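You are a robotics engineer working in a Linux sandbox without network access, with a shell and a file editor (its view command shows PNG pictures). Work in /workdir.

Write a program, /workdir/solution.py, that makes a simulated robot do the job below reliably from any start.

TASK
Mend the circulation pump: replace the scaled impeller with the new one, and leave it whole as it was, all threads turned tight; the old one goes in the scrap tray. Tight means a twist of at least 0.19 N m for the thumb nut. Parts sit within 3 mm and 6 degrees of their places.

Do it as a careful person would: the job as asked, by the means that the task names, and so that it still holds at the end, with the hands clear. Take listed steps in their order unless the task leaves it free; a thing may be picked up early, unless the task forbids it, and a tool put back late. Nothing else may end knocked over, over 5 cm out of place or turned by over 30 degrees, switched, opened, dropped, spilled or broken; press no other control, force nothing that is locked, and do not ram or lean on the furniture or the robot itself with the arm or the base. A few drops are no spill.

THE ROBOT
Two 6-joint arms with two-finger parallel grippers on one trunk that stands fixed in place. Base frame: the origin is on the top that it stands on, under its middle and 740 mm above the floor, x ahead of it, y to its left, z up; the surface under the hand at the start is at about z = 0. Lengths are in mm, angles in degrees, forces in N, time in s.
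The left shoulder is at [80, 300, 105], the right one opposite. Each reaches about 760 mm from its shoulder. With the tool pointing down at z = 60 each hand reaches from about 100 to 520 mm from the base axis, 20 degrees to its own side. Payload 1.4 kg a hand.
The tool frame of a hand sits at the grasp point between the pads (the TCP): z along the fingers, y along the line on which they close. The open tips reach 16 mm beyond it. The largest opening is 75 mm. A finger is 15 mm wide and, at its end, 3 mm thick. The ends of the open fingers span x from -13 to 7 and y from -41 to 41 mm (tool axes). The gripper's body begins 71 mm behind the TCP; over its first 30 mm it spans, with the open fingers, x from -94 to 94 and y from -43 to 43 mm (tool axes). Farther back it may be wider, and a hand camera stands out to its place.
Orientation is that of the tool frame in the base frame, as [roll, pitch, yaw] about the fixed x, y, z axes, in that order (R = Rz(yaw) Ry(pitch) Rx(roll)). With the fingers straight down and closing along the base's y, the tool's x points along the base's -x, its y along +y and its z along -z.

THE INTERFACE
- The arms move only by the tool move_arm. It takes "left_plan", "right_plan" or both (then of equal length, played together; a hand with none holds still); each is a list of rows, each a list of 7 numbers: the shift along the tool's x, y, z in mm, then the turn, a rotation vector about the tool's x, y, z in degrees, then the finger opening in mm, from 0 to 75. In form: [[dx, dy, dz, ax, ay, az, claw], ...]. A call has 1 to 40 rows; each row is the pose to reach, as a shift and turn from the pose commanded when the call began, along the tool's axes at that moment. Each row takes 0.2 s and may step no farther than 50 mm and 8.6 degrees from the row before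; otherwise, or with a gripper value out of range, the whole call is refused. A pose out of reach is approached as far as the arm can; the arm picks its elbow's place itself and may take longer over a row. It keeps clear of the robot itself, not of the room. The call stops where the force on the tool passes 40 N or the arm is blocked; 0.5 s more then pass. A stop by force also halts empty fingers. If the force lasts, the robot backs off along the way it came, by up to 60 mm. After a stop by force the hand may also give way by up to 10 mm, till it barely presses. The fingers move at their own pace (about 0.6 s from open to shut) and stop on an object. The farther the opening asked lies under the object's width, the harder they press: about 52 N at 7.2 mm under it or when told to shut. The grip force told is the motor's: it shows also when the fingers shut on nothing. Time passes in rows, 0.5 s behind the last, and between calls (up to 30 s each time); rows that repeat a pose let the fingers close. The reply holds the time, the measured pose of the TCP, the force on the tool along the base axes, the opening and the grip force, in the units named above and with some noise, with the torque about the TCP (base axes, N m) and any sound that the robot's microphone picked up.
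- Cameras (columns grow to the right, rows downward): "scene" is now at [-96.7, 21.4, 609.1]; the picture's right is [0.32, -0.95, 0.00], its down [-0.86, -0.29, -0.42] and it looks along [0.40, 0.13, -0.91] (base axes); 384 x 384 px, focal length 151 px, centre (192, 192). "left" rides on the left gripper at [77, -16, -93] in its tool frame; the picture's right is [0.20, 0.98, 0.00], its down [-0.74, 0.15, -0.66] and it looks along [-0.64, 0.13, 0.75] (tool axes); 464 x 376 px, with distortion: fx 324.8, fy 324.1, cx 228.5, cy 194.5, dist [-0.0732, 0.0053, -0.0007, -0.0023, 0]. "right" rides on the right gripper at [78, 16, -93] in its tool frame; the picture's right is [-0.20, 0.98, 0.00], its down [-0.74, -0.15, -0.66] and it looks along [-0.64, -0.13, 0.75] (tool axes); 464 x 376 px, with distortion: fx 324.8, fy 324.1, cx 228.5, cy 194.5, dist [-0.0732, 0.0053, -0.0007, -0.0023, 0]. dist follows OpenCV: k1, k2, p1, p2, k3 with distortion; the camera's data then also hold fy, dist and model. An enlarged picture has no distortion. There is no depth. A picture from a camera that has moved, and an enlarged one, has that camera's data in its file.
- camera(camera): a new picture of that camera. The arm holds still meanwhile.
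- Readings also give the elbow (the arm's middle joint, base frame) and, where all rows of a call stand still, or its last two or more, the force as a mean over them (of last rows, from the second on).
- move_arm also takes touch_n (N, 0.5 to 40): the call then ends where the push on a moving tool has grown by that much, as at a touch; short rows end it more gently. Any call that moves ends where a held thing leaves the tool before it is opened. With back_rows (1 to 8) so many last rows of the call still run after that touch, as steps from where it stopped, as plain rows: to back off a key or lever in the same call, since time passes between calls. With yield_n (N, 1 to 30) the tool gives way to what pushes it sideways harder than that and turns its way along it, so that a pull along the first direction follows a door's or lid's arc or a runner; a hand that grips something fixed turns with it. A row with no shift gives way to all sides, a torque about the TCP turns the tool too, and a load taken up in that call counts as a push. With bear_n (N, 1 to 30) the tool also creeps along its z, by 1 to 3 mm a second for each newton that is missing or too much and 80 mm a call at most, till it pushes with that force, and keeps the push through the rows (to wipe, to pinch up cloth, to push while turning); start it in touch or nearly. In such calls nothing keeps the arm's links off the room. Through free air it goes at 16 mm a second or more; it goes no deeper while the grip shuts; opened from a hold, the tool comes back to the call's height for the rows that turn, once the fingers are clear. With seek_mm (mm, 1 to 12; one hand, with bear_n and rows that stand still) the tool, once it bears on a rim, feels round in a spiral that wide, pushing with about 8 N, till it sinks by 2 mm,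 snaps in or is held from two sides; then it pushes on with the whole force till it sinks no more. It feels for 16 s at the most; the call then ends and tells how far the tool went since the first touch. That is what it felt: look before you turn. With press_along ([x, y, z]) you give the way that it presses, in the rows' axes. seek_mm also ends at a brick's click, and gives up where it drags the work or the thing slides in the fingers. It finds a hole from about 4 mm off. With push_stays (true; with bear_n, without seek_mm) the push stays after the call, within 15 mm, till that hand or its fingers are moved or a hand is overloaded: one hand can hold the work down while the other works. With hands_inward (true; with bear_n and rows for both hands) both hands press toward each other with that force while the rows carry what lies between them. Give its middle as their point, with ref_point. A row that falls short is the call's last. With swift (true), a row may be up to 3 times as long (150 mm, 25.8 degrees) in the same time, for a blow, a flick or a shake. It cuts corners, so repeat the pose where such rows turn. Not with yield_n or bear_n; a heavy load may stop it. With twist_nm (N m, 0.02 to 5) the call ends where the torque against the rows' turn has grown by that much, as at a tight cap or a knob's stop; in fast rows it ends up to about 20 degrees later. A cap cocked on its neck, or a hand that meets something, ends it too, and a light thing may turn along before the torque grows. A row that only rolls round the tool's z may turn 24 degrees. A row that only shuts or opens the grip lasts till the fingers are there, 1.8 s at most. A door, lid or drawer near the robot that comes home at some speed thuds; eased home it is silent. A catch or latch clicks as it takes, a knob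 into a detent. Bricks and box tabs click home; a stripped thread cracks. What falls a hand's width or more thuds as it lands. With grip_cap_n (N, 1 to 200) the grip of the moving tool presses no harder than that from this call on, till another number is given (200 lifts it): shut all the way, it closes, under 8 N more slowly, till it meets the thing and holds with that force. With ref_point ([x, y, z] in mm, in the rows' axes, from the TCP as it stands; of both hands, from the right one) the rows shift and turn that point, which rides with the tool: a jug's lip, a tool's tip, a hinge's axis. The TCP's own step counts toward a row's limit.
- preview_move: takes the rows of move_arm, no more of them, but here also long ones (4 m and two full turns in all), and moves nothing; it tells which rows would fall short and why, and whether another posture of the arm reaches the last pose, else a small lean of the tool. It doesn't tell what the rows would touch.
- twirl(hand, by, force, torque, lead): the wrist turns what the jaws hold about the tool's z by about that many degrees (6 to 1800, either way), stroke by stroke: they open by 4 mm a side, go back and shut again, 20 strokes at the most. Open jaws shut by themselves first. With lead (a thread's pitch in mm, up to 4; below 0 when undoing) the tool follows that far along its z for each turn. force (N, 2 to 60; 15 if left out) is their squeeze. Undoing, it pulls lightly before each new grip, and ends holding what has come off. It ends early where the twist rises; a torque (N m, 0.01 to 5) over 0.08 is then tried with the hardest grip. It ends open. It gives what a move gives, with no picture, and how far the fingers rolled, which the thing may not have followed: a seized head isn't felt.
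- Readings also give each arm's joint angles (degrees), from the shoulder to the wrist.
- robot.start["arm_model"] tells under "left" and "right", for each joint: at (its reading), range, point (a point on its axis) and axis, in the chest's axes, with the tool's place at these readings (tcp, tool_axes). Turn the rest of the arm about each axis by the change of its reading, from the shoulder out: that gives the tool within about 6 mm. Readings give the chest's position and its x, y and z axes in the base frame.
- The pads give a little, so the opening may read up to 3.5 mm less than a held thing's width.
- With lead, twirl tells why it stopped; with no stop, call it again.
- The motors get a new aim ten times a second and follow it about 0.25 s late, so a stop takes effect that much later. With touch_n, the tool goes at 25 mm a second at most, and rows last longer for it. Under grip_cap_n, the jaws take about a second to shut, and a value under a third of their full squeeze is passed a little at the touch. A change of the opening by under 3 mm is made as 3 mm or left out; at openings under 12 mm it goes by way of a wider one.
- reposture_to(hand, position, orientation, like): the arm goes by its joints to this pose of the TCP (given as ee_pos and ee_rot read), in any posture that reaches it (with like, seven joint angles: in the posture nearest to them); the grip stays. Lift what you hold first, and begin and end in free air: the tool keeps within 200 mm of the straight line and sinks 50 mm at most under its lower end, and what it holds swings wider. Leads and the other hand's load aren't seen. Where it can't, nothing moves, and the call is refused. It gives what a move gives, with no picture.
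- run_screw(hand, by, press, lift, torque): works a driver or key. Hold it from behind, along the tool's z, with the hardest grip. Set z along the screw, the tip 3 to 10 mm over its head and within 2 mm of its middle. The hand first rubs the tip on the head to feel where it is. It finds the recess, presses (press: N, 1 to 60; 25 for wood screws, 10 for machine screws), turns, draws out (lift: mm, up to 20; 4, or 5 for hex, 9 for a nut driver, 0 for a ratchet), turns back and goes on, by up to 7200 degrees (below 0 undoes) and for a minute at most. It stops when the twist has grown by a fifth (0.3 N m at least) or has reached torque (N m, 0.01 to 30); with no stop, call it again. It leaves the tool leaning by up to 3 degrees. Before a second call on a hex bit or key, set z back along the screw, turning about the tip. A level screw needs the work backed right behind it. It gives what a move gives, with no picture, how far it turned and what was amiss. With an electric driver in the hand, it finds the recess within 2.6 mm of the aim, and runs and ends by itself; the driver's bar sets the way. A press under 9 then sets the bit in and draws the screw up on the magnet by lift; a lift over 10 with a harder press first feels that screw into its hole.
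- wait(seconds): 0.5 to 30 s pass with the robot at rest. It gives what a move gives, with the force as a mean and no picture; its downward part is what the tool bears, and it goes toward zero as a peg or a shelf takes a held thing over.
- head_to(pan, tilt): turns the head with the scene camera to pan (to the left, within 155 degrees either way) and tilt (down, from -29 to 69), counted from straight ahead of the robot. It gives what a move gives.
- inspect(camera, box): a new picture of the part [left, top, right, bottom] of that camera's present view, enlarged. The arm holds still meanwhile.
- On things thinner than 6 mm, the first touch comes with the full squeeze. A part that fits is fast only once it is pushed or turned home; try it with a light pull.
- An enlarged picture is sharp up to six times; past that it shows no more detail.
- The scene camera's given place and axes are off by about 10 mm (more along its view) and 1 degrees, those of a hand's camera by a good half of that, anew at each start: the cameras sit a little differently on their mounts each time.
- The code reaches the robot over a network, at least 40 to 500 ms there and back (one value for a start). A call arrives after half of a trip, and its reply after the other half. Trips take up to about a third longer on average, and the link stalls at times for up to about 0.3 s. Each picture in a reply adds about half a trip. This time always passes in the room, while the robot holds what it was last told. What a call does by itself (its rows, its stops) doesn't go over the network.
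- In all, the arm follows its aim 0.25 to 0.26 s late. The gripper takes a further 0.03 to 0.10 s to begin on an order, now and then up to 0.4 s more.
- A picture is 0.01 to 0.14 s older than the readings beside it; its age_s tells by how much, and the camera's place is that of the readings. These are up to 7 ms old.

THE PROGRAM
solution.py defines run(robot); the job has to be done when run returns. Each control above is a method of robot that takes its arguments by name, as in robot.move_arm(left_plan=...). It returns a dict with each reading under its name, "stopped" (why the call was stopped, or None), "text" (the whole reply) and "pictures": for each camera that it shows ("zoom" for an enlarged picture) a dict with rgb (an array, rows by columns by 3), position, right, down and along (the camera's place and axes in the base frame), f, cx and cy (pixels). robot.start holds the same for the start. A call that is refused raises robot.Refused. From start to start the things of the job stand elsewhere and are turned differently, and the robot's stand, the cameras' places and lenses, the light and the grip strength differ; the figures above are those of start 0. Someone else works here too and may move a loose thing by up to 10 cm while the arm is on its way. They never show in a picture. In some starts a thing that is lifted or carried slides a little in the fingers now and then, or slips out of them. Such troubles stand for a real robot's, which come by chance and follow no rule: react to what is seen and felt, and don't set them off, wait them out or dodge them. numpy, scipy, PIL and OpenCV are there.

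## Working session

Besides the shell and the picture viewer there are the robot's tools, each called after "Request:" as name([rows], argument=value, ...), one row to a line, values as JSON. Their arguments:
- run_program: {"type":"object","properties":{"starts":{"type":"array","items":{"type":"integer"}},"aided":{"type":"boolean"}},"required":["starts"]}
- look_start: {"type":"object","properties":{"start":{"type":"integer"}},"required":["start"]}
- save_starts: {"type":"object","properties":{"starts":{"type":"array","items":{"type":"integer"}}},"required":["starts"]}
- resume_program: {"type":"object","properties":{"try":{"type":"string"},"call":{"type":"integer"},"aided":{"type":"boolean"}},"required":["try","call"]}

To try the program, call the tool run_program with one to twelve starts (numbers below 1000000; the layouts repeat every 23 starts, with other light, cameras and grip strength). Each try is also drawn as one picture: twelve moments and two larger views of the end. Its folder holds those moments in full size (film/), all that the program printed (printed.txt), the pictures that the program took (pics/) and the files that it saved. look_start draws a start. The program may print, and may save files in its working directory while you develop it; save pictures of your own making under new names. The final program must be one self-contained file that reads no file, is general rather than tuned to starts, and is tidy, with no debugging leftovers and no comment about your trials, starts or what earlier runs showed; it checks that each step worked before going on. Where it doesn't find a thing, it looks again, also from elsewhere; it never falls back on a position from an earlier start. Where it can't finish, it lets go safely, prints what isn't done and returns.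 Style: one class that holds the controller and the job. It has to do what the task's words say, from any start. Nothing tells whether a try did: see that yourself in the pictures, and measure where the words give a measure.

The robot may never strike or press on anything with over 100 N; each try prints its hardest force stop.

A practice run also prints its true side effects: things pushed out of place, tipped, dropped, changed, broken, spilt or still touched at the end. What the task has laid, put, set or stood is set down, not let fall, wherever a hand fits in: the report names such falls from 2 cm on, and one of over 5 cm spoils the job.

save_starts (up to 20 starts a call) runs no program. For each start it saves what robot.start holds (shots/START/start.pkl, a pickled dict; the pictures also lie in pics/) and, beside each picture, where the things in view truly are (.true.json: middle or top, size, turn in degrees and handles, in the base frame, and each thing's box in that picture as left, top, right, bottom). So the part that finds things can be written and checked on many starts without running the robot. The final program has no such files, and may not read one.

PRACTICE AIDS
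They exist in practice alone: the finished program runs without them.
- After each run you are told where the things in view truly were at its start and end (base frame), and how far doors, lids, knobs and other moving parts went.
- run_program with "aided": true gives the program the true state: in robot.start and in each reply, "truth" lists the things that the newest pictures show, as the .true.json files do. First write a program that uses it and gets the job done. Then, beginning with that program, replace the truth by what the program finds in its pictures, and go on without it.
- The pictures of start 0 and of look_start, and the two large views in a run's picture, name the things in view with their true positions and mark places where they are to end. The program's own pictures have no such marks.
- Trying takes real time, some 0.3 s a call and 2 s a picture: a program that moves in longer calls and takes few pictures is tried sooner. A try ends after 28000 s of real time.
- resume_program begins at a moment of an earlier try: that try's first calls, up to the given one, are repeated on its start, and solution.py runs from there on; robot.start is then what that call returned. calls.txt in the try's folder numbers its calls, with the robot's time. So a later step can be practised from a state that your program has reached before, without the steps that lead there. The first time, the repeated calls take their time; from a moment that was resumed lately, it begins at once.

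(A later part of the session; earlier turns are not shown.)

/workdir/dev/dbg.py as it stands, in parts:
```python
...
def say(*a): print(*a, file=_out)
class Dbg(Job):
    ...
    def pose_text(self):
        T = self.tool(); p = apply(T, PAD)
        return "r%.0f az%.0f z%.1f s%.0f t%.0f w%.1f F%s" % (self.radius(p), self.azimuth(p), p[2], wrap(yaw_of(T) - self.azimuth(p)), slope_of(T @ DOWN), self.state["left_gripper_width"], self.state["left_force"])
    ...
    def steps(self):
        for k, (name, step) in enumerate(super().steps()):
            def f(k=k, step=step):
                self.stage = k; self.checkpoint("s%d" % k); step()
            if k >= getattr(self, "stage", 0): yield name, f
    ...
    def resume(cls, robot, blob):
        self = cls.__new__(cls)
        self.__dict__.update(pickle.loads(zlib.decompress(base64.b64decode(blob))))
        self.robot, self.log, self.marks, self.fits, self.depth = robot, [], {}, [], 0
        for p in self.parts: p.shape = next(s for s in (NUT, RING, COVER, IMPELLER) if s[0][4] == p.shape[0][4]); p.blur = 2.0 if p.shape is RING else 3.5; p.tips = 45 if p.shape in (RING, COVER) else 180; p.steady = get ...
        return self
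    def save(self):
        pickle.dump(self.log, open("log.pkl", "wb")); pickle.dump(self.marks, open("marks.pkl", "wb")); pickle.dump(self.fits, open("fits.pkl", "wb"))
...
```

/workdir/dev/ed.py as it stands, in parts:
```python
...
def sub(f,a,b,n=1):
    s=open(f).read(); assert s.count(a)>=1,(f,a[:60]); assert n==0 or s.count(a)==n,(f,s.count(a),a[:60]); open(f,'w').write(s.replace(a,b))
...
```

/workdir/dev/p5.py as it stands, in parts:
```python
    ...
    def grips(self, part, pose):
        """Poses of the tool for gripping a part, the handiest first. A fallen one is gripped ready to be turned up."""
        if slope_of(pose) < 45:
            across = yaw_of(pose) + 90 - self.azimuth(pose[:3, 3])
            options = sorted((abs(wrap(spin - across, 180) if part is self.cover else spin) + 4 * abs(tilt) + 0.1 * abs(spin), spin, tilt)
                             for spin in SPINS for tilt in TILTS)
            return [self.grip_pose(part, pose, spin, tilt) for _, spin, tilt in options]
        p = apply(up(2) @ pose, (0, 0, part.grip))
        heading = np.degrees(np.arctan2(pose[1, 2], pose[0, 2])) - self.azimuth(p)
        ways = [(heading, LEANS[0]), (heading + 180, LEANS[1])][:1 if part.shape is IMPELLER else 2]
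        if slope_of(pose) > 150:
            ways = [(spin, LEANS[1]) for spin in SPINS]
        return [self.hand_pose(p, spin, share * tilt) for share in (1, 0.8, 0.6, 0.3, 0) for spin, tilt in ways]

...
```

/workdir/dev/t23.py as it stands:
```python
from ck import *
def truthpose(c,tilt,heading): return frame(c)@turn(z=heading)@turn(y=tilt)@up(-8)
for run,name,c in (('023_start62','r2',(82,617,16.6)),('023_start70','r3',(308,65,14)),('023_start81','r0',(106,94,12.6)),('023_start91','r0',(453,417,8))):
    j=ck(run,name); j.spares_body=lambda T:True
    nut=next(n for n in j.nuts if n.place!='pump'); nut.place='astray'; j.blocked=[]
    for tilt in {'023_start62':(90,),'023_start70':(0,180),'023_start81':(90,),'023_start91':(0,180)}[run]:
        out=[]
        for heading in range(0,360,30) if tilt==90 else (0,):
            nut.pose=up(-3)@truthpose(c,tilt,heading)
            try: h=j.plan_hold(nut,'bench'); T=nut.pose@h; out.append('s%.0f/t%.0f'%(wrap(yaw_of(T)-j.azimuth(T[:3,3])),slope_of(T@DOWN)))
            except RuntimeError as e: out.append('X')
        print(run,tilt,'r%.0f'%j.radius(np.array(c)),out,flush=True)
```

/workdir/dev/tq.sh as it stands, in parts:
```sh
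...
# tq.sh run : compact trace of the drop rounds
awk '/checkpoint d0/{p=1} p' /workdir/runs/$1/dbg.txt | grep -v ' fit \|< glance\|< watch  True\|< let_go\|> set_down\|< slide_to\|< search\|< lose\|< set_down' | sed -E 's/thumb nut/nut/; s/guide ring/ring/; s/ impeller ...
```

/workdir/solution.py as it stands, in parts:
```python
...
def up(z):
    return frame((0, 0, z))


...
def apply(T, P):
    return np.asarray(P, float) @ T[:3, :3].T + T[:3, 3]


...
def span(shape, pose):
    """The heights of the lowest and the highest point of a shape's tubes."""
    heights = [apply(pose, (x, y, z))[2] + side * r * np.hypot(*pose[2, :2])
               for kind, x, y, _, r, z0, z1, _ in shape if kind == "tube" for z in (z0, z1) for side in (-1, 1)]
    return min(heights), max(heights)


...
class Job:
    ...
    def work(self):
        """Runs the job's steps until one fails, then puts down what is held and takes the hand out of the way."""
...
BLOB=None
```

```bash
cd /workdir/runs; for d in 017* 019* 020* 021* 022*; do [ -f $d/dbg.txt ] && grep -n -m3 "left the tool\|> lose" $d/dbg.txt | cut -c1-160 | sed "s/^/$d /"; done | head -40; cat ../dev/an.py
```

```text
017_start7 825:   ! 689 1108.3 stopped in row 13 (left hand): the held thing left the tool; the commanded pose is now the measured one []
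017_start7 826:   < stroke thumb nut/stud 0 115 40 -115 19.63137254901961 stopped in row 13 (left hand): the held thing left the tool; the commanded pose is now the measur
017_start7 833:   ! 692 1115.5 stopped in row 10 (left hand): the held thing left the tool; the commanded pose is now the measured one []
019_start16 277:   ! 452 673.0 stopped in row 4 (left hand): the held thing left the tool; the commanded pose is now the measured one []
019_start16 278:      > lose  call 453 t 673.0
019_start3 56:   ! 83 149.5 stopped in row 7 (left hand): the held thing left the tool; the commanded pose is now the measured one []
019_start4 246:   ! 370 603.3 stopped in row 6 (left hand): the held thing left the tool; the commanded pose is now the measured one ['heard thud']
019_start4 247:      > lose  call 371 t 603.3
022_start55 140:   ! 211 356.6 stopped in row 6 (left hand): the held thing left the tool; the commanded pose is now the measured one ['heard thud']
022_start55 141:      > lose  call 212 t 356.6
022_start57 183:   ! 281 448.1 stopped in row 13 (left hand): the held thing left the tool; the commanded pose is now the measured one []
022_start57 184:      > lose  call 282 t 448.1
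022_start59 139:   ! 200 320.0 stopped in row 14 (left hand): the held thing left the tool; the commanded pose is now the measured one []
022_start59 140:      > lose  call 201 t 320.0
022_start68 362:   ! 572 719.7 stopped in row 4 (left hand): the held thing left the tool; the commanded pose is now the measured one []
022_start68 363:      > lose  call 573 t 719.7
# an.py run : one line per start with the sequence of events
import sys,glob,re
for d in sorted(glob.glob(f'/workdir/runs/{sys.argv[1]}_*'),key=lambda d:int(d.split('start')[1])):
    out=''; t0=0; ns=0; nw=0
    for l in open(d+'/dbg.txt'):
        s=l.strip(); w=s.split()
        if not w: continue
        if w[0]=='==': out+=' %s@%s'%(w[2],w[3])
        elif w[0]=='>' and w[1] in('take','insert','set_down','search','lose','straddle','rescue','right'): 
            out+=' '+dict(take='T',insert='I',set_down='D',search='SEARCH',lose='LOSE',straddle='',rescue='RESCUE',right='RIGHT')[w[1]]
        elif w[0]=='<' and w[1]=='stroke': ns+=1
        elif w[0]=='<' and w[1] in('unscrew','screw'): out+=' x%d'%ns; ns=0
        elif w[0]=='<' and w[1]=='tighten': out+=' (%s)'%w[2]
        elif w[0]=='<' and w[1]=='glance': out+='g'
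        elif w[0]=='<' and w[1]=='watch' and w[2]=='False': out+=' w!'
        elif w[0]=='<' and w[1]=='sight' and 'False' in s: out+=' s!'
        elif w[0]=='!': out+=' !%s[%s]'%(w[1],' '.join(w[3:])[:40])
        elif 'Traceback' in s: out+=' CRASH'
    print(d.split('/')[-1],re.sub(' +',' ',out),open(d+'/printed.txt').read()[:200].strip())
```

```bash
cd /workdir/runs; for x in 019_start16:277 019_start3:56 019_start4:246 022_start55:140 022_start57:183 022_start59:139 022_start68:362; do d=${x%:*}; n=${x#*:}; echo "== $d"; head -n $n $d/dbg.txt | grep '^>' | tail -1 | cut -c1-100; sed -n "$((n)),$((n+40))p" $d/dbg.txt | grep -m2 '< lose\|< watch\|< slide_to' | cut -c1-190; done
```

```text
== 019_start16
> take cover/bench pump call 437 t 652.9
      < lose   r338 az66 z144.2 s-0 t3 w75.0 F[0.3, -2.5, -1.6] | true [225.0, 648.0, 27.0] tilt 0 yaw -18.0 err [-5.9  4.3  5.7]
   < watch  False r338 az66 z144.2 s-0 t3 w75.0 F[0.3, -2.5, -1.6] | true [225.0, 648.0, 27.0] tilt 0 yaw -18.0 err [-5.9  4.3  5.7]
== 019_start3
> unscrew thumb nut/pump 20.0 call 29 t 56.3
== 019_start4
> insert guide ring/hand call 369 t 600.8
      < lose   r190 az37 z142.1 s0 t0 w75.0 F[0.6, -1.1, -0.7] | true [212.0, 419.0, 9.0] tilt 0 yaw -81.0 err [ 2.8 -0.  -1.6]
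   < watch  False r190 az37 z142.1 s0 t0 w75.0 F[0.6, -1.1, -0.7] | true [212.0, 419.0, 9.0] tilt 0 yaw -81.0 err [ 2.8 -0.  -1.6]
== 022_start55
> set_down thumb nut/hand bench call 209 t 353.7
      < lose   r286 az-53 z159.7 s-1 t3 w74.7 F[2.1, -2.2, 1.8] | true [257.0, 35.0, 14.0] tilt 0 yaw 168.0 err [ 2.7 -2.7 -2.7]
   < watch  False r286 az-53 z159.7 s-1 t3 w74.7 F[2.1, -2.2, 1.8] | true [257.0, 35.0, 14.0] tilt 0 yaw 168.0 err [ 2.7 -2.7 -2.7]
== 022_start57
> set_down guide ring/hand bench call 279 t 443.4
      < lose   r188 az-66 z142.1 s-0 t0 w75.1 F[-0.3, 0.2, 0.6] | true [145.0, 108.0, 9.0] tilt 0 yaw -148.0 err [ 3.2 -1.8  0.2]
   < watch  False r188 az-66 z142.1 s-0 t0 w75.1 F[-0.3, 0.2, 0.6] | true [145.0, 108.0, 9.0] tilt 0 yaw -148.0 err [ 3.2 -1.8  0.2]
== 022_start59
> set_down thumb nut/hand bench call 198 t 316.4
      < lose   r191 az2 z159.4 s0 t0 w74.7 F[2.0, -0.1, 0.6] | true [291.0, 307.0, 8.0] tilt 0 yaw 167.0 err [ 1.2  1.1 -0.4]
   < watch  False r191 az2 z159.4 s0 t0 w74.7 F[2.0, -0.1, 0.6] | true [291.0, 307.0, 8.0] tilt 0 yaw 167.0 err [ 1.2  1.1 -0.4]
== 022_start68
> take thumb nut/bench pump call 557 t 700.9
      < lose   r188 az26 z158.4 s-0 t0 w74.9 F[-1.4, -1.7, -0.9] | true [247.0, 389.0, 8.0] tilt 0 yaw 115.0 err [ 0.9  4.9 -0.4]
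   < watch  False r188 az26 z158.4 s-0 t0 w74.9 F[-1.4, -1.7, -0.9] | true [247.0, 389.0, 8.0] tilt 0 yaw 115.0 err [ 0.9  4.9 -0.4]
```

```bash
cd /workdir/dev; python - <<'EOF'
from ed import *
sub('p5.py','''        p = apply(up(2) @ pose, (0, 0, part.grip))
''','''        p = apply(pose, (0, 0, part.grip))
        p[2] = max(p[2] + 2, span(part.shape, pose)[0] + 10)
''')
EOF
cat > e15.py <<'EOF'
# full job with up to two deliberate drops in carries
class Drop(Dbg):
    cut = None
    def row(self, aim, opening):
        if self.cut is not None:
            self.cut -= 1
            if self.cut < 0: opening = self.held.gape
        return super().row(aim, opening)
    def follow(self, steps, *a, **k):
        if self.held is not None and len(steps) > 8 and not k and getattr(self, "travelling", False):
            self.carries = getattr(self, "carries", -1) + 1
            rng = np.random.default_rng(int(abs(self.robot.start["left_ee_pos"][0]) * 100) if not hasattr(self, "seed") else self.seed)
            self.seed = getattr(self, "seed", int(abs(self.robot.start["left_ee_pos"][0]) * 100))
            when, cuts = rng.choice(11, 2, replace=False), rng.integers(0, 8, 2)
            if self.carries in when:
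                n = min(int(cuts[list(when).index(self.carries)]), len(steps) - 4); self.cut = n
                super().follow(steps[:n + 3]); self.cut = None; self.opening = self.held.gape
                say("DROP", self.held.name, n, "of", len(steps), self.pose_text(), self.ncalls)
                return "the held thing left the tool"
        return super().follow(steps, *a, **k)
    def travel(self, T, height):
        self.travelling = True
        try: return super().travel(T, height)
        finally: self.travelling = False
def run(robot):
    j=Drop.resume(robot,BLOB) if BLOB else Drop(robot)
    try: j.work()
    except Exception:
        import traceback; say(traceback.format_exc()); print('CRASH',traceback.format_exc()[-300:])
    finally: j.save()
EOF
OMP_NUM_THREADS=1 python t23.py; python build.py p1+p2+p3+p4+p5+p6+p7+dbg+e15; python -c "import ast;ast.parse(open('/workdir/solution.py').read())"; mkdir -p v5; cp p?.py dbg.py v5/
```

```text
023_start62 90 r318 ['s95/t25', 's-55/t25', 'X', 'X', 'X', 'X', 's93/t31', 's123/t31', 's-27/t25', 'X', 'X', 'X']
023_start70 0 r342 ['s15/t36']
023_start70 180 r342 ['s15/t42']
023_start81 90 r211 ['s76/t31', 's106/t31', 's136/t31', 's-13/t42', 's18/t42', 's-131/t31', 's-101/t31', 's-71/t31', 's-42/t31', 's-12/t25', 's17/t25', 's46/t25']
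023_start91 0 r410 ['s15/t0']
023_start91 180 r410 ['s0/t42']
```

Request:
run_program(starts=[100,101,102,103,104,105,106,107,108,109,110,111], aided=true)

```text
start 100: the program ran to its end; ended at 1127 s after 828 calls; force stops 0; side effects: none; picture: runs/024_start100/film.png
truly, at the start (base frame, mm): pump motor middle [298.0, 202.0, 57.0], turned -161.0 degrees; new impeller middle [455.0, 422.0, 18.0], turned -128.0 degrees; pump cover middle [297.0, 206.0, 105.0], turned -161.0 degrees; thumb nut middle [361.0, 228.0, 109.0], turned -161.0 degrees; thumb nut middle [232.0, 184.0, 109.0], turned -161.0 degrees; scrap top [179.0, 4.0, 4.0], turned -141.0 degrees; parts tray middle [563.0, 414.0, 6.0], turned -128.0 degrees; leaflet middle [520.0, -25.0, 133.0], turned -135.0 degrees; scrap tray middle [179.0, 4.0, 13.0], turned -141.0 degrees
truly, at the end (base frame, mm): pump motor middle [298.0, 202.0, 57.0], turned -160.0 degrees; pump cover middle [296.0, 207.0, 105.0], turned -161.0 degrees; thumb nut middle [360.0, 230.0, 109.0], turned 24.0 degrees; thumb nut middle [232.0, 184.0, 109.0], turned 67.0 degrees; scaled impeller middle [179.0, 2.0, 18.0], turned 153.0 degrees; scrap top [179.0, 4.0, 4.0], turned -141.0 degrees; leaflet middle [520.0, -25.0, 133.0], turned -135.0 degrees; scrap tray middle [179.0, 4.0, 13.0], turned -141.0 degrees; parts tray middle [563.0, 414.0, 6.0], turned -128.0 degrees

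start 101: the program ran to its end; ended at 1100 s after 845 calls; force stops 0; side effects: none; picture: runs/024_start101/film.png
truly, at the start (base frame, mm): pump motor middle [280.0, 113.0, 57.0], turned -101.0 degrees; new impeller middle [280.0, 316.0, 18.0], turned -91.0 degrees; pump cover middle [276.0, 114.0, 105.0], turned -101.0 degrees; thumb nut middle [288.0, 181.0, 109.0], turned -101.0 degrees; thumb nut middle [263.0, 47.0, 109.0], turned -101.0 degrees; scrap top [399.0, -205.0, 4.0], turned -95.0 degrees; parts tray middle [371.0, 374.0, 6.0], turned -91.0 degrees; scrap tray middle [399.0, -205.0, 13.0], turned -95.0 degrees; leaflet middle [635.0, 50.0, 133.0], turned -90.0 degrees
truly, at the end (base frame, mm): pump motor middle [280.0, 113.0, 57.0], turned -102.0 degrees; pump cover middle [275.0, 115.0, 105.0], turned -103.0 degrees; thumb nut middle [289.0, 181.0, 109.0], turned 159.0 degrees; thumb nut middle [261.0, 48.0, 109.0], turned -121.0 degrees; scaled impeller middle [379.0, -170.0, 18.0], turned -117.0 degrees; scrap top [399.0, -205.0, 4.0], turned -95.0 degrees; scrap tray middle [399.0, -205.0, 13.0], turned -95.0 degrees; parts tray middle [371.0, 374.0, 6.0], turned -91.0 degrees; leaflet middle [635.0, 50.0, 133.0], turned -90.0 degrees

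start 102: the program ran to its end; ended at 1216 s after 878 calls; force stops 0; side effects: none; picture: runs/024_start102/film.png
truly, at the start (base frame, mm): pump motor middle [347.0, 271.0, 57.0], turned -144.0 degrees; new impeller middle [477.0, 453.0, 18.0], turned -125.0 degrees; guide ring middle [344.0, 275.0, 88.0], turned -144.0 degrees; pump cover middle [344.0, 275.0, 105.0], turned -144.0 degrees; thumb nut middle [399.0, 315.0, 109.0], turned -144.0 degrees; scaled impeller middle [344.0, 275.0, 82.0], turned -144.0 degrees; scrap top [222.0, 39.0, 4.0], turned -132.0 degrees; parts tray middle [585.0, 451.0, 6.0], turned -125.0 degrees; leaflet middle [555.0, 11.0, 133.0], turned -135.0 degrees; scrap tray middle [222.0, 39.0, 13.0], turned -132.0 degrees
truly, at the end (base frame, mm): pump motor middle [347.0, 271.0, 57.0], turned -144.0 degrees; pump cover middle [344.0, 275.0, 105.0], turned -144.0 degrees; thumb nut middle [399.0, 315.0, 109.0], turned 29.0 degrees; thumb nut middle [289.0, 235.0, 109.0], turned 39.0 degrees; scaled impeller middle [224.0, 41.0, 18.0], turned 163.0 degrees; scrap top [222.0, 39.0, 4.0], turned -132.0 degrees; scrap tray middle [222.0, 39.0, 13.0], turned -132.0 degrees; leaflet middle [555.0, 11.0, 133.0], turned -135.0 degrees; parts tray middle [585.0, 451.0, 6.0], turned -125.0 degrees

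start 103: the program ran to its end; ended at 1344 s after 832 calls; force stops 0; side effects: none; picture: runs/024_start103/film.png
truly, at the start (base frame, mm): pump motor middle [413.0, 129.0, 57.0], turned -95.0 degrees; new impeller middle [489.0, 400.0, 18.0], turned -133.0 degrees; pump cover middle [408.0, 129.0, 105.0], turned -95.0 degrees; thumb nut middle [415.0, 197.0, 109.0], turned -95.0 degrees; thumb nut middle [402.0, 61.0, 109.0], turned -95.0 degrees; scrap top [208.0, -37.0, 4.0], turned -155.0 degrees; parts tray middle [595.0, 383.0, 6.0], turned -133.0 degrees; scrap tray middle [208.0, -37.0, 13.0], turned -155.0 degrees; leaflet middle [555.0, -60.0, 133.0], turned -135.0 degrees
truly, at the end (base frame, mm): pump motor middle [413.0, 129.0, 57.0], turned -95.0 degrees; new impeller middle [408.0, 129.0, 82.0], turned -171.0 degrees; pump cover middle [407.0, 129.0, 105.0], turned -95.0 degrees; thumb nut middle [414.0, 197.0, 109.0], turned 164.0 degrees; thumb nut middle [402.0, 62.0, 109.0], turned 159.0 degrees; scaled impeller middle [210.0, -41.0, 18.0], turned -137.0 degrees; scrap top [208.0, -37.0, 4.0], turned -155.0 degrees; scrap tray middle [208.0, -37.0, 13.0], turned -155.0 degrees; leaflet middle [555.0, -60.0, 133.0], turned -135.0 degrees

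start 104: the program ran to its end; ended at 973 s after 742 calls; force stops 0; side effects: none; picture: runs/024_start104/film.png
truly, at the start (base frame, mm): pump motor middle [339.0, 166.0, 57.0], turned -92.0 degrees; new impeller middle [529.0, 403.0, 18.0], turned -156.0 degrees; pump cover middle [334.0, 166.0, 105.0], turned -92.0 degrees; thumb nut middle [336.0, 234.0, 109.0], turned -92.0 degrees; thumb nut middle [332.0, 98.0, 109.0], turned -92.0 degrees; scrap top [209.0, -49.0, 4.0], turned -131.0 degrees; parts tray middle [621.0, 345.0, 6.0], turned -156.0 degrees; leaflet middle [501.0, -110.0, 133.0], turned -134.0 degrees; scrap tray middle [209.0, -49.0, 13.0], turned -131.0 degrees
truly, at the end (base frame, mm): pump motor middle [337.0, 166.0, 57.0], turned -92.0 degrees; guide ring middle [332.0, 165.0, 88.0], turned -91.0 degrees; pump cover middle [331.0, 166.0, 105.0], turned -92.0 degrees; thumb nut middle [334.0, 234.0, 109.0], turned 128.0 degrees; thumb nut middle [330.0, 98.0, 109.0], turned 169.0 degrees; scaled impeller middle [209.0, -48.0, 18.0], turned -132.0 degrees; scrap top [209.0, -49.0, 4.0], turned -131.0 degrees; leaflet middle [501.0, -110.0, 133.0], turned -134.0 degrees; scrap tray middle [209.0, -49.0, 13.0], turned -131.0 degrees

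start 105: the program ran to its end; ended at 1130 s after 805 calls; force stops 0; side effects: none; picture: runs/024_start105/film.png
truly, at the start (base frame, mm): pump motor middle [410.0, 163.0, 57.0], turned -120.0 degrees; new impeller middle [477.0, 357.0, 18.0], turned -135.0 degrees; pump cover middle [405.0, 165.0, 105.0], turned -120.0 degrees; thumb nut middle [439.0, 224.0, 109.0], turned -120.0 degrees; scrap top [197.0, -42.0, 4.0], turned -140.0 degrees; parts tray middle [583.0, 336.0, 6.0], turned -135.0 degrees; scrap tray middle [197.0, -42.0, 13.0], turned -140.0 degrees; leaflet middle [555.0, -60.0, 133.0], turned -135.0 degrees
truly, at the end (base frame, mm): pump motor middle [409.0, 163.0, 57.0], turned -120.0 degrees; pump cover middle [405.0, 166.0, 105.0], turned -120.0 degrees; thumb nut middle [439.0, 224.0, 109.0], turned 143.0 degrees; thumb nut middle [370.0, 107.0, 109.0], turned 130.0 degrees; scaled impeller middle [201.0, -44.0, 18.0], turned -170.0 degrees; scrap top [197.0, -42.0, 4.0], turned -140.0 degrees; scrap tray middle [197.0, -42.0, 13.0], turned -140.0 degrees; leaflet middle [555.0, -60.0, 133.0], turned -135.0 degrees

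start 106: the program ran to its end; ended at 1094 s after 860 calls; force stops 0; side effects: none; picture: runs/024_start106/film.png
truly, at the start (base frame, mm): pump motor middle [370.0, 331.0, 57.0], turned -177.0 degrees; guide ring middle [370.0, 336.0, 88.0], turned -177.0 degrees; pump cover middle [370.0, 336.0, 105.0], turned -177.0 degrees; thumb nut middle [438.0, 339.0, 109.0], turned -177.0 degrees; thumb nut middle [302.0, 332.0, 109.0], turned -177.0 degrees; scrap top [316.0, 38.0, 4.0], turned -132.0 degrees; scrap tray middle [316.0, 38.0, 13.0], turned -132.0 degrees; parts tray middle [709.0, 417.0, 6.0], turned -144.0 degrees; leaflet middle [575.0, -21.0, 133.0], turned -139.0 degrees
truly, at the end (base frame, mm): pump motor middle [370.0, 331.0, 57.0], turned -177.0 degrees; guide ring middle [369.0, 336.0, 88.0], turned 175.0 degrees; pump cover middle [370.0, 336.0, 105.0], turned -177.0 degrees; thumb nut middle [302.0, 332.0, 109.0], turned 85.0 degrees; scaled impeller middle [316.0, 38.0, 18.0], turned 131.0 degrees; scrap top [316.0, 38.0, 4.0], turned -132.0 degrees; scrap tray middle [316.0, 38.0, 13.0], turned -132.0 degrees; leaflet middle [575.0, -21.0, 133.0], turned -139.0 degrees

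start 107: the program ran to its end; ended at 1040 s after 826 calls; force stops 0; side effects: none; picture: runs/024_start107/film.png
truly, at the start (base frame, mm): pump motor middle [332.0, 82.0, 57.0], turned -121.0 degrees; new impeller middle [273.0, 318.0, 18.0], turned -87.0 degrees; pump cover middle [328.0, 84.0, 105.0], turned -121.0 degrees; thumb nut middle [293.0, 26.0, 109.0], turned -121.0 degrees; scrap top [370.0, -191.0, 4.0], turned -86.0 degrees; parts tray middle [360.0, 382.0, 6.0], turned -87.0 degrees; scrap tray middle [370.0, -191.0, 13.0], turned -86.0 degrees; leaflet middle [635.0, 50.0, 133.0], turned -90.0 degrees
truly, at the end (base frame, mm): pump motor middle [331.0, 82.0, 57.0], turned -121.0 degrees; pump cover middle [327.0, 85.0, 105.0], turned -122.0 degrees; thumb nut middle [362.0, 143.0, 109.0], turned 131.0 degrees; thumb nut middle [291.0, 27.0, 109.0], turned 153.0 degrees; scaled impeller middle [342.0, -171.0, 18.0], turned -148.0 degrees; scrap top [370.0, -191.0, 4.0], turned -86.0 degrees; scrap tray middle [370.0, -191.0, 13.0], turned -86.0 degrees; parts tray middle [360.0, 382.0, 6.0], turned -87.0 degrees; leaflet middle [635.0, 50.0, 133.0], turned -90.0 degrees

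start 108: the program ran to its end; ended at 1242 s after 801 calls; force stops 0; side effects: none; picture: runs/024_start108/film.png
truly, at the start (base frame, mm): pump motor middle [220.0, 407.0, 57.0], turned -79.0 degrees; new impeller middle [113.0, 622.0, 18.0], turned -89.0 degrees; pump cover middle [216.0, 406.0, 105.0], turned -79.0 degrees; thumb nut middle [228.0, 339.0, 109.0], turned -79.0 degrees; scrap top [218.0, 144.0, 4.0], turned -101.0 degrees; parts tray middle [201.0, 684.0, 6.0], turned -89.0 degrees; leaflet middle [485.0, 350.0, 133.0], turned -90.0 degrees
truly, at the end (base frame, mm): pump motor middle [220.0, 406.0, 57.0], turned -79.0 degrees; pump cover middle [215.0, 406.0, 105.0], turned -79.0 degrees; thumb nut middle [202.0, 472.0, 109.0], turned 139.0 degrees; thumb nut middle [228.0, 339.0, 109.0], turned 158.0 degrees; scaled impeller middle [211.0, 144.0, 18.0], turned -159.0 degrees; scrap top [218.0, 144.0, 4.0], turned -101.0 degrees; parts tray middle [201.0, 684.0, 6.0], turned -89.0 degrees; leaflet middle [485.0, 350.0, 133.0], turned -90.0 degrees; scrap tray middle [218.0, 144.0, 13.0], turned -101.0 degrees

start 109: the program ran to its end; ended at 571 s after 313 calls; force stops 0; side effects: none; picture: runs/024_start109/film.png
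truly, at the start (base frame, mm): pump motor middle [263.0, 301.0, 57.0], turned -113.0 degrees; new impeller middle [438.0, 392.0, 18.0], turned -133.0 degrees; pump cover middle [258.0, 303.0, 105.0], turned -113.0 degrees; thumb nut middle [285.0, 365.0, 109.0], turned -113.0 degrees; thumb nut middle [231.0, 240.0, 109.0], turned -113.0 degrees; scrap top [187.0, -12.0, 4.0], turned -143.0 degrees; parts tray middle [545.0, 373.0, 6.0], turned -133.0 degrees; leaflet middle [520.0, -25.0, 133.0], turned -135.0 degrees; scrap tray middle [187.0, -12.0, 13.0], turned -143.0 degrees
truly, at the end (base frame, mm): pump motor middle [263.0, 301.0, 57.0], turned -113.0 degrees; new impeller middle [438.0, 392.0, 18.0], turned -133.0 degrees; guide ring middle [384.0, 113.0, 9.0], turned -144.0 degrees; pump cover middle [282.0, 100.0, 23.0], turned -51.0 degrees; thumb nut middle [360.0, 472.0, 8.0], turned -171.0 degrees; thumb nut middle [402.0, 189.0, 8.0], turned 146.0 degrees; scaled impeller middle [258.0, 303.0, 95.0], turned -113.0 degrees; scrap top [187.0, -12.0, 4.0], turned -143.0 degrees; leaflet middle [520.0, -25.0, 133.0], turned -135.0 degrees; scrap tray middle [187.0, -12.0, 13.0], turned -143.0 degrees; parts tray middle [545.0, 373.0, 6.0], turned -133.0 degrees
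Stopped: the old impeller is out of the hand's reach. Not done: scrapping the old impeller, gathering the thumb nuts, fitting the new impeller, fitting the guide ring, fitting the cover, tightening a thumb nut, tightening a thumb nut, checking the scrap tray.

start 110: the program ran to its end; ended at 1058 s after 833 calls; force stops 0; side effects: none; picture: runs/024_start110/film.png
truly, at the start (base frame, mm): pump motor middle [348.0, 151.0, 57.0], turned -170.0 degrees; new impeller middle [449.0, 350.0, 18.0], turned -136.0 degrees; pump cover middle [347.0, 155.0, 105.0], turned -170.0 degrees; thumb nut middle [414.0, 168.0, 109.0], turned -170.0 degrees; thumb nut middle [280.0, 143.0, 109.0], turned -170.0 degrees; scrap top [216.0, -24.0, 4.0], turned -121.0 degrees; parts tray middle [555.0, 326.0, 6.0], turned -136.0 degrees; scrap tray middle [216.0, -24.0, 13.0], turned -121.0 degrees; leaflet middle [555.0, -60.0, 133.0], turned -135.0 degrees
truly, at the end (base frame, mm): pump motor middle [348.0, 151.0, 57.0], turned -170.0 degrees; pump cover middle [347.0, 155.0, 105.0], turned -170.0 degrees; thumb nut middle [414.0, 168.0, 109.0], turned 120.0 degrees; thumb nut middle [280.0, 143.0, 109.0], turned 72.0 degrees; scaled impeller middle [217.0, -24.0, 18.0], turned 153.0 degrees; scrap top [216.0, -24.0, 4.0], turned -121.0 degrees; scrap tray middle [216.0, -24.0, 13.0], turned -121.0 degrees; leaflet middle [555.0, -60.0, 133.0], turned -135.0 degrees; parts tray middle [555.0, 326.0, 6.0], turned -136.0 degrees

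start 111: the program ran to its end; ended at 595 s after 407 calls; force stops 0; side effects: none; picture: runs/024_start111/film.png
truly, at the start (base frame, mm): pump motor middle [349.0, 249.0, 57.0], turned -136.0 degrees; new impeller middle [479.0, 458.0, 18.0], turned -136.0 degrees; guide ring middle [345.0, 253.0, 88.0], turned -136.0 degrees; pump cover middle [345.0, 253.0, 105.0], turned -136.0 degrees; thumb nut middle [394.0, 300.0, 109.0], turned -136.0 degrees; thumb nut middle [297.0, 205.0, 109.0], turned -136.0 degrees; scaled impeller middle [345.0, 253.0, 82.0], turned -136.0 degrees; scrap top [202.0, 36.0, 4.0], turned -142.0 degrees; parts tray middle [584.0, 435.0, 6.0], turned -136.0 degrees; leaflet middle [555.0, 11.0, 133.0], turned -135.0 degrees; scrap tray middle [202.0, 36.0, 13.0], turned -142.0 degrees
truly, at the end (base frame, mm): pump motor middle [349.0, 249.0, 57.0], turned -136.0 degrees; new impeller middle [479.0, 458.0, 18.0], turned -136.0 degrees; guide ring middle [345.0, 253.0, 88.0], turned -136.0 degrees; pump cover middle [216.0, 305.0, 27.0], turned -90.0 degrees; thumb nut middle [358.0, 501.0, 8.0], turned -161.0 degrees; thumb nut middle [326.0, 59.0, 8.0], turned 96.0 degrees; scrap top [202.0, 36.0, 4.0], turned -142.0 degrees; scrap tray middle [202.0, 36.0, 13.0], turned -142.0 degrees; leaflet middle [555.0, 11.0, 133.0], turned -135.0 degrees; parts tray middle [584.0, 435.0, 6.0], turned -136.0 degrees
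Stopped: the cover is nowhere to be seen. Not done: taking off the cover, taking off the guide ring, scrapping the old impeller, gathering the thumb nuts, fitting the new impeller, fitting the guide ring, fitting the cover, tightening a thumb nut, tightening a thumb nut, checking the scrap tray.
```

```bash
cd /workdir/dev; python an.py 024 | cut -c1-620; grep -H "DROP" /workdir/runs/024_*/dbg.txt | sed 's#/workdir/runs/##; s#/dbg.txt##' | cut -c1-130
```

```text
024_start100  s0@0gg s1@28 x11 T D !108[None ['heard thud']] LOSE SEARCHgg w! s2@118 x11 T D s3@210 T D s4@243 T D s5@273 Tg Dg s6@320 SEARCHgg T D s7@356 T I s8@427 T I s9@475 T I !493[None ['heard thud']] LOSE SEARCHgg w! T I s10@562 T I !662[stopped in row 11 (left hand): the torqu] (True) x10 s11@678 T I !781[stopped in row 10 (left hand): the torqu] (False) !795[stopped in row 2 (left hand): the torque] (False) !809[stopped in row 2 (left hand): the torque] (True) x12 s12@823g 
024_start101  s0@0gg s1@28 x11 T D s2@116 x11 T D s3@205 T D LOSEg w! T D s4@265 T D s5@296 Tg Dg s6@340 s7@340 T I s8@400 T I s9@437 T I s10@475 T I LOSE SEARCHgg w! T s! SEARCHgg T s! SEARCHgg T I D SEARCHgg T I D SEARCHgg T I !715[stopped in row 9 (left hand): the torque] (True) x10 s11@731 T I !823[stopped in row 10 (left hand): the torqu] (True) x10 s12@838g 
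024_start102  s0@0gg s1@36 x11 T D s2@126 x11 T D s3@213 T D s4@248 T D s5@279 T !295[stopped in row 2 (left hand): the held t] LOSE w! Tg Dg s6@342 s7@342 T I s8@403 T I s9@439 T I s10@505 T I !523[None ['heard thud']] LOSE SEARCHgg w! T I LOSE SEARCHgg w! T I D SEARCHgg T T I D SEARCHgg T I !737[stopped in row 11 (left hand): the torqu] (True) x10 s11@753 T I !856[stopped in row 10 (left hand): the torqu] (True) x10 s12@873g 
024_start103  s0@0gg s1@28 x16 T D s2@141 x11 T D s3@239 T D s4@276 T D LOSEg w! T D s5@341 Tg Dg s6@383 s7@383 T I s8@452 T I s9@496 T I s10@557 T I !678[stopped in row 3 (left hand): the torque] (True) x15 s11@694 T I !809[stopped in row 10 (left hand): the torqu] (True) x10 s12@824g 
024_start104  s0@0gg s1@28 x11 T D s2@115 x11 T D s3@200 T D s4@234 T D LOSEg w! T D s5@292 Tg Dg s6@339 s7@339 T I s8@406 T I LOSE SEARCHgg w! T I s9@470 T I s10@514 T I !610[stopped in row 10 (left hand): the torqu] (True) x10 s11@626 T I !721[stopped in row 10 (left hand): the torqu] (True) x10 s12@737g 
024_start105  s0@0gg s1@28 x11 T D s2@117 x11 T D s3@210 T D LOSEg w! T D s4@272 T D s5@304 Tg Dg s6@353 s7@353 T I s8@420 T I s9@466 T I s10@519 T I LOSE SEARCHgg w! T I !656[stopped in row 11 (left hand): the torqu] (True) x10 s11@672 T I !783[stopped in row 9 (left hand): the torque] (True) x10 s12@798g 
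024_start106  s0@0gg s1@29 x11 T D s2@113 x11 T D s3@209 T D s4@243 T D s5@271 Tgg LOSE SEARCHgggggg w! Tg Dg s6@368 s7@368 T I D T I s8@465 T T I LOSEg SEARCHgg w! T I s9@563 T I s10@625 T I !726[stopped in row 11 (left hand): the torqu] (True) x10 s11@743 T I !840[stopped in row 9 (left hand): the torque] (True) x10 s12@856g 
024_start107  s0@0gg s1@28 x11 T D s2@111 x11 T D s3@199 T D s4@230 T D LOSE SEARCHgg w! T T T T D s5@309 Tg Dg s6@354 s7@354 T T I s8@425 T I s9@473 T I !491[None ['heard thud']] LOSEg SEARCHgg w! T I s10@567 T I !686[stopped in row 11 (left hand): the torqu] (True) x10 s11@701 T I !804[stopped in row 11 (left hand): the torqu] (True) x10 s12@820g 
024_start108  s0@0gg s1@64 x11 T D s2@156 x11 T D s3@246 T D s4@280 T D s5@310 Tg Dg s6@354 s7@354 T I s8@424 T I s9@466 T I s10@512 T I !529[None ['heard thud']] LOSE SEARCHgg w! T I !640[stopped in row 11 (left hand): the torqu] (True) x10 s11@656 T I LOSEg SEARCHgg w! T I !781[stopped in row 10 (left hand): the torqu] (True) x10 s12@797g 
024_start109  s0@0gg s1@30 x11 T D s2@113 x11 T D s3@196 T D s4@226 T D s5@257 Tgg LOSE SEARCHgggg w! T Stopped: the old impeller is out of the hand's reach. Not done: scrapping the old impeller, gathering the thumb nuts, fitting the new impeller, fitting the guide ring, fitting the cover, tightening a
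024_start110  s0@0gg s1@28 x11 T D s2@114 x11 T D s3@209 T D LOSEg w! T D s4@276 T D s5@308 Tg Dg s6@353 s7@353 T I s8@419 T I s9@468 T !484[stopped in row 4 (left hand): the held t] LOSE SEARCHgg w! T I s10@532 T I !636[stopped in row 11 (left hand): the torqu] (True) x10 s11@652 T I LOSE SEARCHgg w! T I D SEARCHgg T I !812[stopped in row 9 (left hand): the torque] (True) x10 s12@828g 
024_start111  s0@0gg s1@28 x11 T D s2@119 x11 T D LOSEg w! T D s3@239 T D !261[stopped in row 10 (left hand): the held ] LOSEg SEARCHggggggggggggggggggggggggggggggg Stopped: the cover is nowhere to be seen. Not done: taking off the cover, taking off the guide ring, scrapping the old impeller, gathering the thumb nuts, fitting the new impeller, fitting the guide r
024_start100:DROP thumb nut 5 of 15 r271 az11 z152.8 s-0 t1 w39.6 F[-1.3, -0.5, -1.3] 108
024_start100:DROP cover 2 of 20 r224 az13 z157.5 s20 t6 w56.0 F[-1.9, -0.1, -1.8] 493
024_start101:DROP cover 0 of 16 r302 az-45 z159.0 s20 t7 w56.0 F[0.1, 1.2, -0.4] 224
024_start101:DROP thumb nut 0 of 15 r242 az-74 z119.2 s-0 t5 w39.6 F[0.4, -2.7, 0.9] 489
024_start102:DROP thumb nut 4 of 13 r218 az20 z148.6 s0 t6 w39.7 F[-2.6, -0.6, -2.4] 523
024_start102:DROP thumb nut 2 of 12 r210 az35 z148.3 s0 t6 w39.7 F[-1.9, 0.0, -1.5] 550
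024_start103:DROP guide ring 0 of 12 r351 az-34 z142.3 s-0 t6 w75.0 F[2.4, -0.6, 1.5] 297
024_start104:DROP guide ring 1 of 13 r274 az-8 z137.3 s0 t1 w75.0 F[1.7, -0.5, 0.8] 254
024_start104:DROP guide ring 0 of 12 r205 az30 z133.0 s-0 t1 w75.0 F[-1.0, 0.5, -1.3] 424
024_start105:DROP cover 0 of 10 r334 az-14 z160.8 s-10 t12 w55.9 F[1.0, -0.4, 1.0] 235
024_start105:DROP thumb nut 0 of 9 r240 az-38 z117.7 s0 t11 w39.8 F[-0.9, 1.3, -1.8] 536
024_start106:DROP old impeller 0 of 10 r318 az-5 z147.3 s1 t6 w36.0 F[2.9, 0.5, 1.4] 300
024_start106:DROP guide ring 4 of 10 r380 az-5 z141.4 s-7 t10 w75.0 F[6.9, -0.7, 2.3] 487
024_start107:DROP guide ring 1 of 13 r327 az-16 z136.5 s-0 t6 w74.7 F[2.8, -1.0, 1.6] 250
024_start107:DROP cover 5 of 9 r328 az-43 z160.9 s8 t12 w55.8 F[-1.2, 1.8, -0.9] 491
024_start108:DROP thumb nut 6 of 19 r326 az60 z168.9 s-0 t8 w40.5 F[1.2, 2.2, 1.5] 529
024_start108:DROP thumb nut 2 of 14 r316 az43 z149.0 s23 t1 w39.7 F[1.6, 1.9, 0.4] 672
024_start109:DROP old impeller 0 of 12 r219 az-12 z147.7 s0 t0 w35.6 F[-1.6, 0.9, -0.6] 280
024_start110:DROP cover 0 of 22 r309 az-23 z158.4 s-34 t10 w55.8 F[-2.4, -0.8, -2.3] 233
024_start110:DROP thumb nut 0 of 15 r211 az-62 z118.4 s0 t11 w39.8 F[0.8, 1.1, -2.2] 669
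024_start111:DROP thumb nut 0 of 12 r343 az10 z150.3 s1 t7 w39.6 F[-2.5, 0.4, -0.4] 197
```

```bash
cd /workdir/dev; f(){ sed -E 's/thumb nut/nut/; s/guide ring/ring/; s/ impeller//; s/ +/ /g; s/\| true//; s/tilt /t/; s/yaw /y/; s/, /,/g; s/ F\[[^]]*\]//; s/ call / #/; s/\.0([],  ])/\1/g' | cut -c1-170; }; sed -n '/checkpoint s5/,$p' ../runs/024_start109/dbg.txt | f | head -70; echo; sed -n '/checkpoint s3/,$p' ../runs/024_start111/dbg.txt | f | head -48
```

```text
== checkpoint s5 257 482.4
> take old/pump scrap #257 t 482.4
 fit 260 pump16 0.71 [-0.3 0.2 0.4 -0.1 -0.4 -0.1]
 < sight old/pump True r199 az1 z119.7 s-0 t0 w36  [258,303,82] t0 y-113 err [ 0.5 -0.9 -0.2] rise 0.0
 fit 266 pump16 0.69 [ 0.2 -0.2 0.3 -0.3 0.1 -0.1]
 < sight old/pump True r198 az1 z90 s0 t0 w36  [258,303,82] t0 y-113 err [ 0.3 -0.9 0.1] rise 0.0
 < slide_to 32 1 -4.85 r197 az1 z119.8 s0 t0 w14.8  [256,303,112] t0 y-113 err [ 0.8 -1.1 -0. ]
 fit 279 imp 0.92 [-0.2 0.3 -0.4 0.2 -0.2 -0. ]
 < watch True r198 az1 z143.1 s0 t0 w14.8  [258,303,135] t0 y-113 err [ 0.9 -0.9 -0.2]
< take r198 az1 z143.1 s0 t0 w14.8  [258,303,135] t0 y-113 err [ 0.9 -0.9 -0.2]
DROP old 0 of 12 r219 az-12 z147.7 s0 t0 w35.6 280
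 < glance 30 r219 az-12 z147.7 s0 t0 w35.6  [258,303,95] t0 y-113 err [ 16.3 -48.1 44.4]
 scan [(0.04,[292,60],52)]
 fit 291 pump14 0.76 [ 0.4 6.4 12.8 0.8 -0.1 -0.5]
 scan [(0.82,[182,-12],38)]
 < glance 30 r304 az-68 z146 s0 t1 w35.6  [258,303,95] t0 y-113 err [ -86.3 -286.1 42.7]
 scan [(0.68,[186,-14],38)]
< see_scrap_tray r304 az-68 z146 s0 t1 w35.6  [258,303,95] t0 y-113 err [ -86.3 -286.1 42.7]
 > lose #294 t 534.1
 < let_go bench r305 az-68 z175 s0 t6 w35.6  [258,303,95] t0 y-113 err [ -86.3 -286.1 42.7]
 > search old/bench #297 t 540.1
 < glance 70 old/bench r235 az-68 z144.9 s0 t1 w74.9  [258,303,95] t0 y-113 err [ -86.4 -286.2 -81. ]
 scan [(0.28,[354,67],178),(0.27,[64,31],178),(0.27,[320,87],178),(0.26,[400,99],178)]
 < glance 50 old/bench r325 az-38 z144.4 s-0 t1 w74.9  [258,303,95] t0 y-113 err [ 95.6 -236.2 -81. ]
 fit 301 pump14 0.00 [ 0. 0. 0. 0. 0. -0.]
 scan [(0.28,[324,51],178),(0.22,[368,25],178),(0.22,[396,21],178),(0.2,[310,17],178)]
 ident 302 old False 0:0.29 39:0.43 89:0.40 179:0.15 -> slope 0  [258,303,95] t0 y-113 err [ 65.6 -252.2 -81. ]
 ident 303 old False 0:0.04 43:0.27 120:0.18 179:0.16 -> slope 0  [258,303,95] t0 y-113 err [ 109.6 -278.2 -81. ]
 < glance 50 old/bench r220 az-89 z144.4 s-0 t0 w74.9  [258,303,95] t0 y-113 err [-194.4 -272.2 -81. ]
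 fit 305 pump14 0.00 [ 0. 0. -0. 0. -0. -0.]
 scan [(0.24,[38,75],178),(0.2,[44,59],178),(0.2,[114,53],178),(0.18,[92,41],178)]
 ident 306 old False 0:0.06 42:0.12 123:0.16 179:0.11 -> slope 0  [258,303,95] t0 y-113 err [-220.4 -228.2 -81. ]
 < glance 50 old/bench r286 az-40 z144.1 s-0 t1 w74.9  [258,303,95] t0 y-113 err [ 61.6 -216.2 -81. ]
 fit 308 pump14 0.00 [-0. -0. 0. 0. -0. -0.]
 scan [(0.24,[270,37],178),(0.24,[286,93],178),(0.21,[350,65],178),(0.2,[320,51],178)]
 ident 309 old False 0:0.06 43:0.17 91:0.23 179:0.19 -> slope 0  [258,303,95] t0 y-113 err [ 11.6 -266.2 -81. ]
 ident 310 old True 0:-0.14 22:0.48 87:0.38 179:0.25 -> slope 22  [258,303,95] t0 y-113 err [ 24.1 -206.7 -75.7]
 < search r286 az-40 z144.1 s-0 t1 w74.9  [258,303,95] t0 y-113 err [ 24.1 -206.7 -75.7]
 < lose r286 az-40 z144.1 s-0 t1 w74.9  [258,303,95] t0 y-113 err [ 24.1 -206.7 -75.7]
< watch False r286 az-40 z144.1 s-0 t1 w74.9  [258,303,95] t0 y-113 err [ 24.1 -206.7 -75.7]
> take old/bench scrap #310 t 558.1

== checkpoint s3 239 371.8
> take cover/pump bench #239 t 371.8
 fit 242 pump23 0.67 [ 0.6 1. -0.7 0.1 -0. 0.1]
 < sight cover/pump True r290 az-9 z155.4 s-29 t6 w55.6  [345,253,105] t0 y-136 err [ 1.8 -1.1 0.5] rise 0.0
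 fit 249 pump23 0.68 [-0.1 -1. -0.2 0.5 -0.1 0.3]
 < sight cover/pump True r292 az-10 z115.8 s-30 t6 w55.6  [345,253,105] t0 y-136 err [ 1.2 -0.2 0.3] rise 0.0
 < slide_to 8 1 -0.60 r289 az-9 z151.6 s-30 t7 w30.9  [344,253,141] t0 y-136 err [ 1.5 -0.2 -0.1]
 fit 259 cover 0.67 [ 0.1 0.3 0.3 -0.3 0. -0. ]
 < watch True r289 az-9 z156.5 s-30 t7 w30.9  [344,253,146] t0 y-136 err [ 1. -0.3 0.1]
< take r289 az-9 z156.5 s-30 t7 w30.9  [344,253,146] t0 y-136 err [ 1. -0.3 0.1]
> set_down cover/hand bench #259 t 394.1
 ! 261 397.8 stopped in row 10 (left hand): the held thing left the tool; the commanded pose is now the measured one []
 > lose #262 t 397.8
 < let_go pump r268 az8 z192.4 s16 t11 w55.9  [216,305,27] t128 y-90 err [130. -51.9 121.3] rise 43.0
 < glance 10 r279 az-9 z160.1 s0 t3 w75 
 fit 268 pump17 0.61 [ 0.7 1.3 -0.1 -0.4 0.1 -0.1]
 fit 268 cover 0.24 [-0.5 -0.2 1.5 0.5 -0.1 -0.4]
 fit 268 cover 0.23 [-0.7 -0.6 0.2 0.1 -0.5 -0.1]
 fit 268 cover 0.25 [-0.5 -0.3 -1.2 0.5 0.3 0.3]
 fit 268 cover 0.17 [ 0.4 -0.5 0.6 0.7 0.7 0.4]
 fit 268 cover 0.22 [-0.2 -0.1 -1.6 0.8 0.1 0.6]
 fit 268 cover 0.20 [-0.3 0.1 -0.9 -0.3 0.9 0.5]
 fit 268 cover 0.22 [-0.4 0.4 -1.6 0.3 0.2 -0.1]
 fit 268 cover 0.20 [-0.1 0.6 -1. -0. 0.7 0.3]
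 fit 268 cover 0.19 [ 0.2 0.1 -2.2 -0.4 1.4 0.5]
 fit 268 cover 0.16 [ 0.3 -0.3 0.1 -0.2 -0.3 0.6]
 fit 268 cover 0.17 [ 0.3 -0.5 -1.6 0.5 1.2 0.7]
 fit 268 cover 0.11 [-0.2 0.5 -0.9 -0. -0.7 -0.6]
 fit 268 cover 0.31 [ 5.7 -3.6 -6.4 -0.6 -1.4 -0.5]
 fit 268 cover 0.31 [ 5.5 -3.6 -6.2 -0.7 -2.1 -0.7]
 > search cover/bench #268 t 403.7
 < glance 70 cover/bench r222 az-10 z143.6 s0 t0 w75  [216,305,27] t128 y-90 err [130.7 -53.8 78.2]
 scan [(0.29,[391,249],-66),(0.24,[311,269],-146),(0.23,[325,209],159),(0.22,[275,249],-56)]
 scan [(0.27,[316,256],-146),(0.19,[396,218],149)]
 < glance 50 cover/bench r211 az-10 z143.7 s0 t0 w75  [216,305,27] t128 y-90 err [100.3 -49.3 82.5]
 fit 272 pump17 0.78 [-0.3 -0.9 -0.3 -1. -0. -0.1]
 scan [(0.26,[308,270],-146),(0.23,[300,230],-121),(0.21,[364,260],-136),(0.18,[266,254],-66)]
 scan [(0.29,[313,257],-146),(0.22,[395,219],149)]
 ident 273 cover False 0:0.23 42:0.28 -> slope 0  [216,305,27] t128 y-90 err [ 97.2 -47.9 82.5]
 ident 274 cover False 0:0.14 19:0.17 -> slope 0  [216,305,27] t128 y-90 err [ 84.3 -75.3 2.5]
 < glance 50 cover/bench r192 az-13 z144.1 s0 t0 w75  [216,305,27] t128 y-90 err [ 58.6 -55.7 2.5]
 fit 276 pump17 0.78 [ 0.3 -0.3 0.4 -0.8 -0.3 -0.3]
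 scan [(0.25,[309,269],-146),(0.25,[305,223],-26),(0.22,[269,255],-31),(0.15,[265,211],-111)]
 scan [(0.29,[309,257],-146),(0.21,[395,219],-31)]
 ident 277 cover False 0:0.23 19:0.26 -> slope 0  [216,305,27] t128 y-90 err [ 92.6 -48.2 82.5]
 ident 278 cover False 0:0.04 43:0.15 -> slope 0  [216,305,27] t128 y-90 err [ 88.6 -81.7 2.5]
 ident 279 cover False 0:0.13 18:0.16 -> slope 0  [216,305,27] t128 y-90 err [ 52.6 -49.7 -3.5]
 < glance 170 cover/bench r191 az-10 z144.3 s0 t0 w75  [216,305,27] t128 y-90 err [130.7 -53.8 78.2]
```

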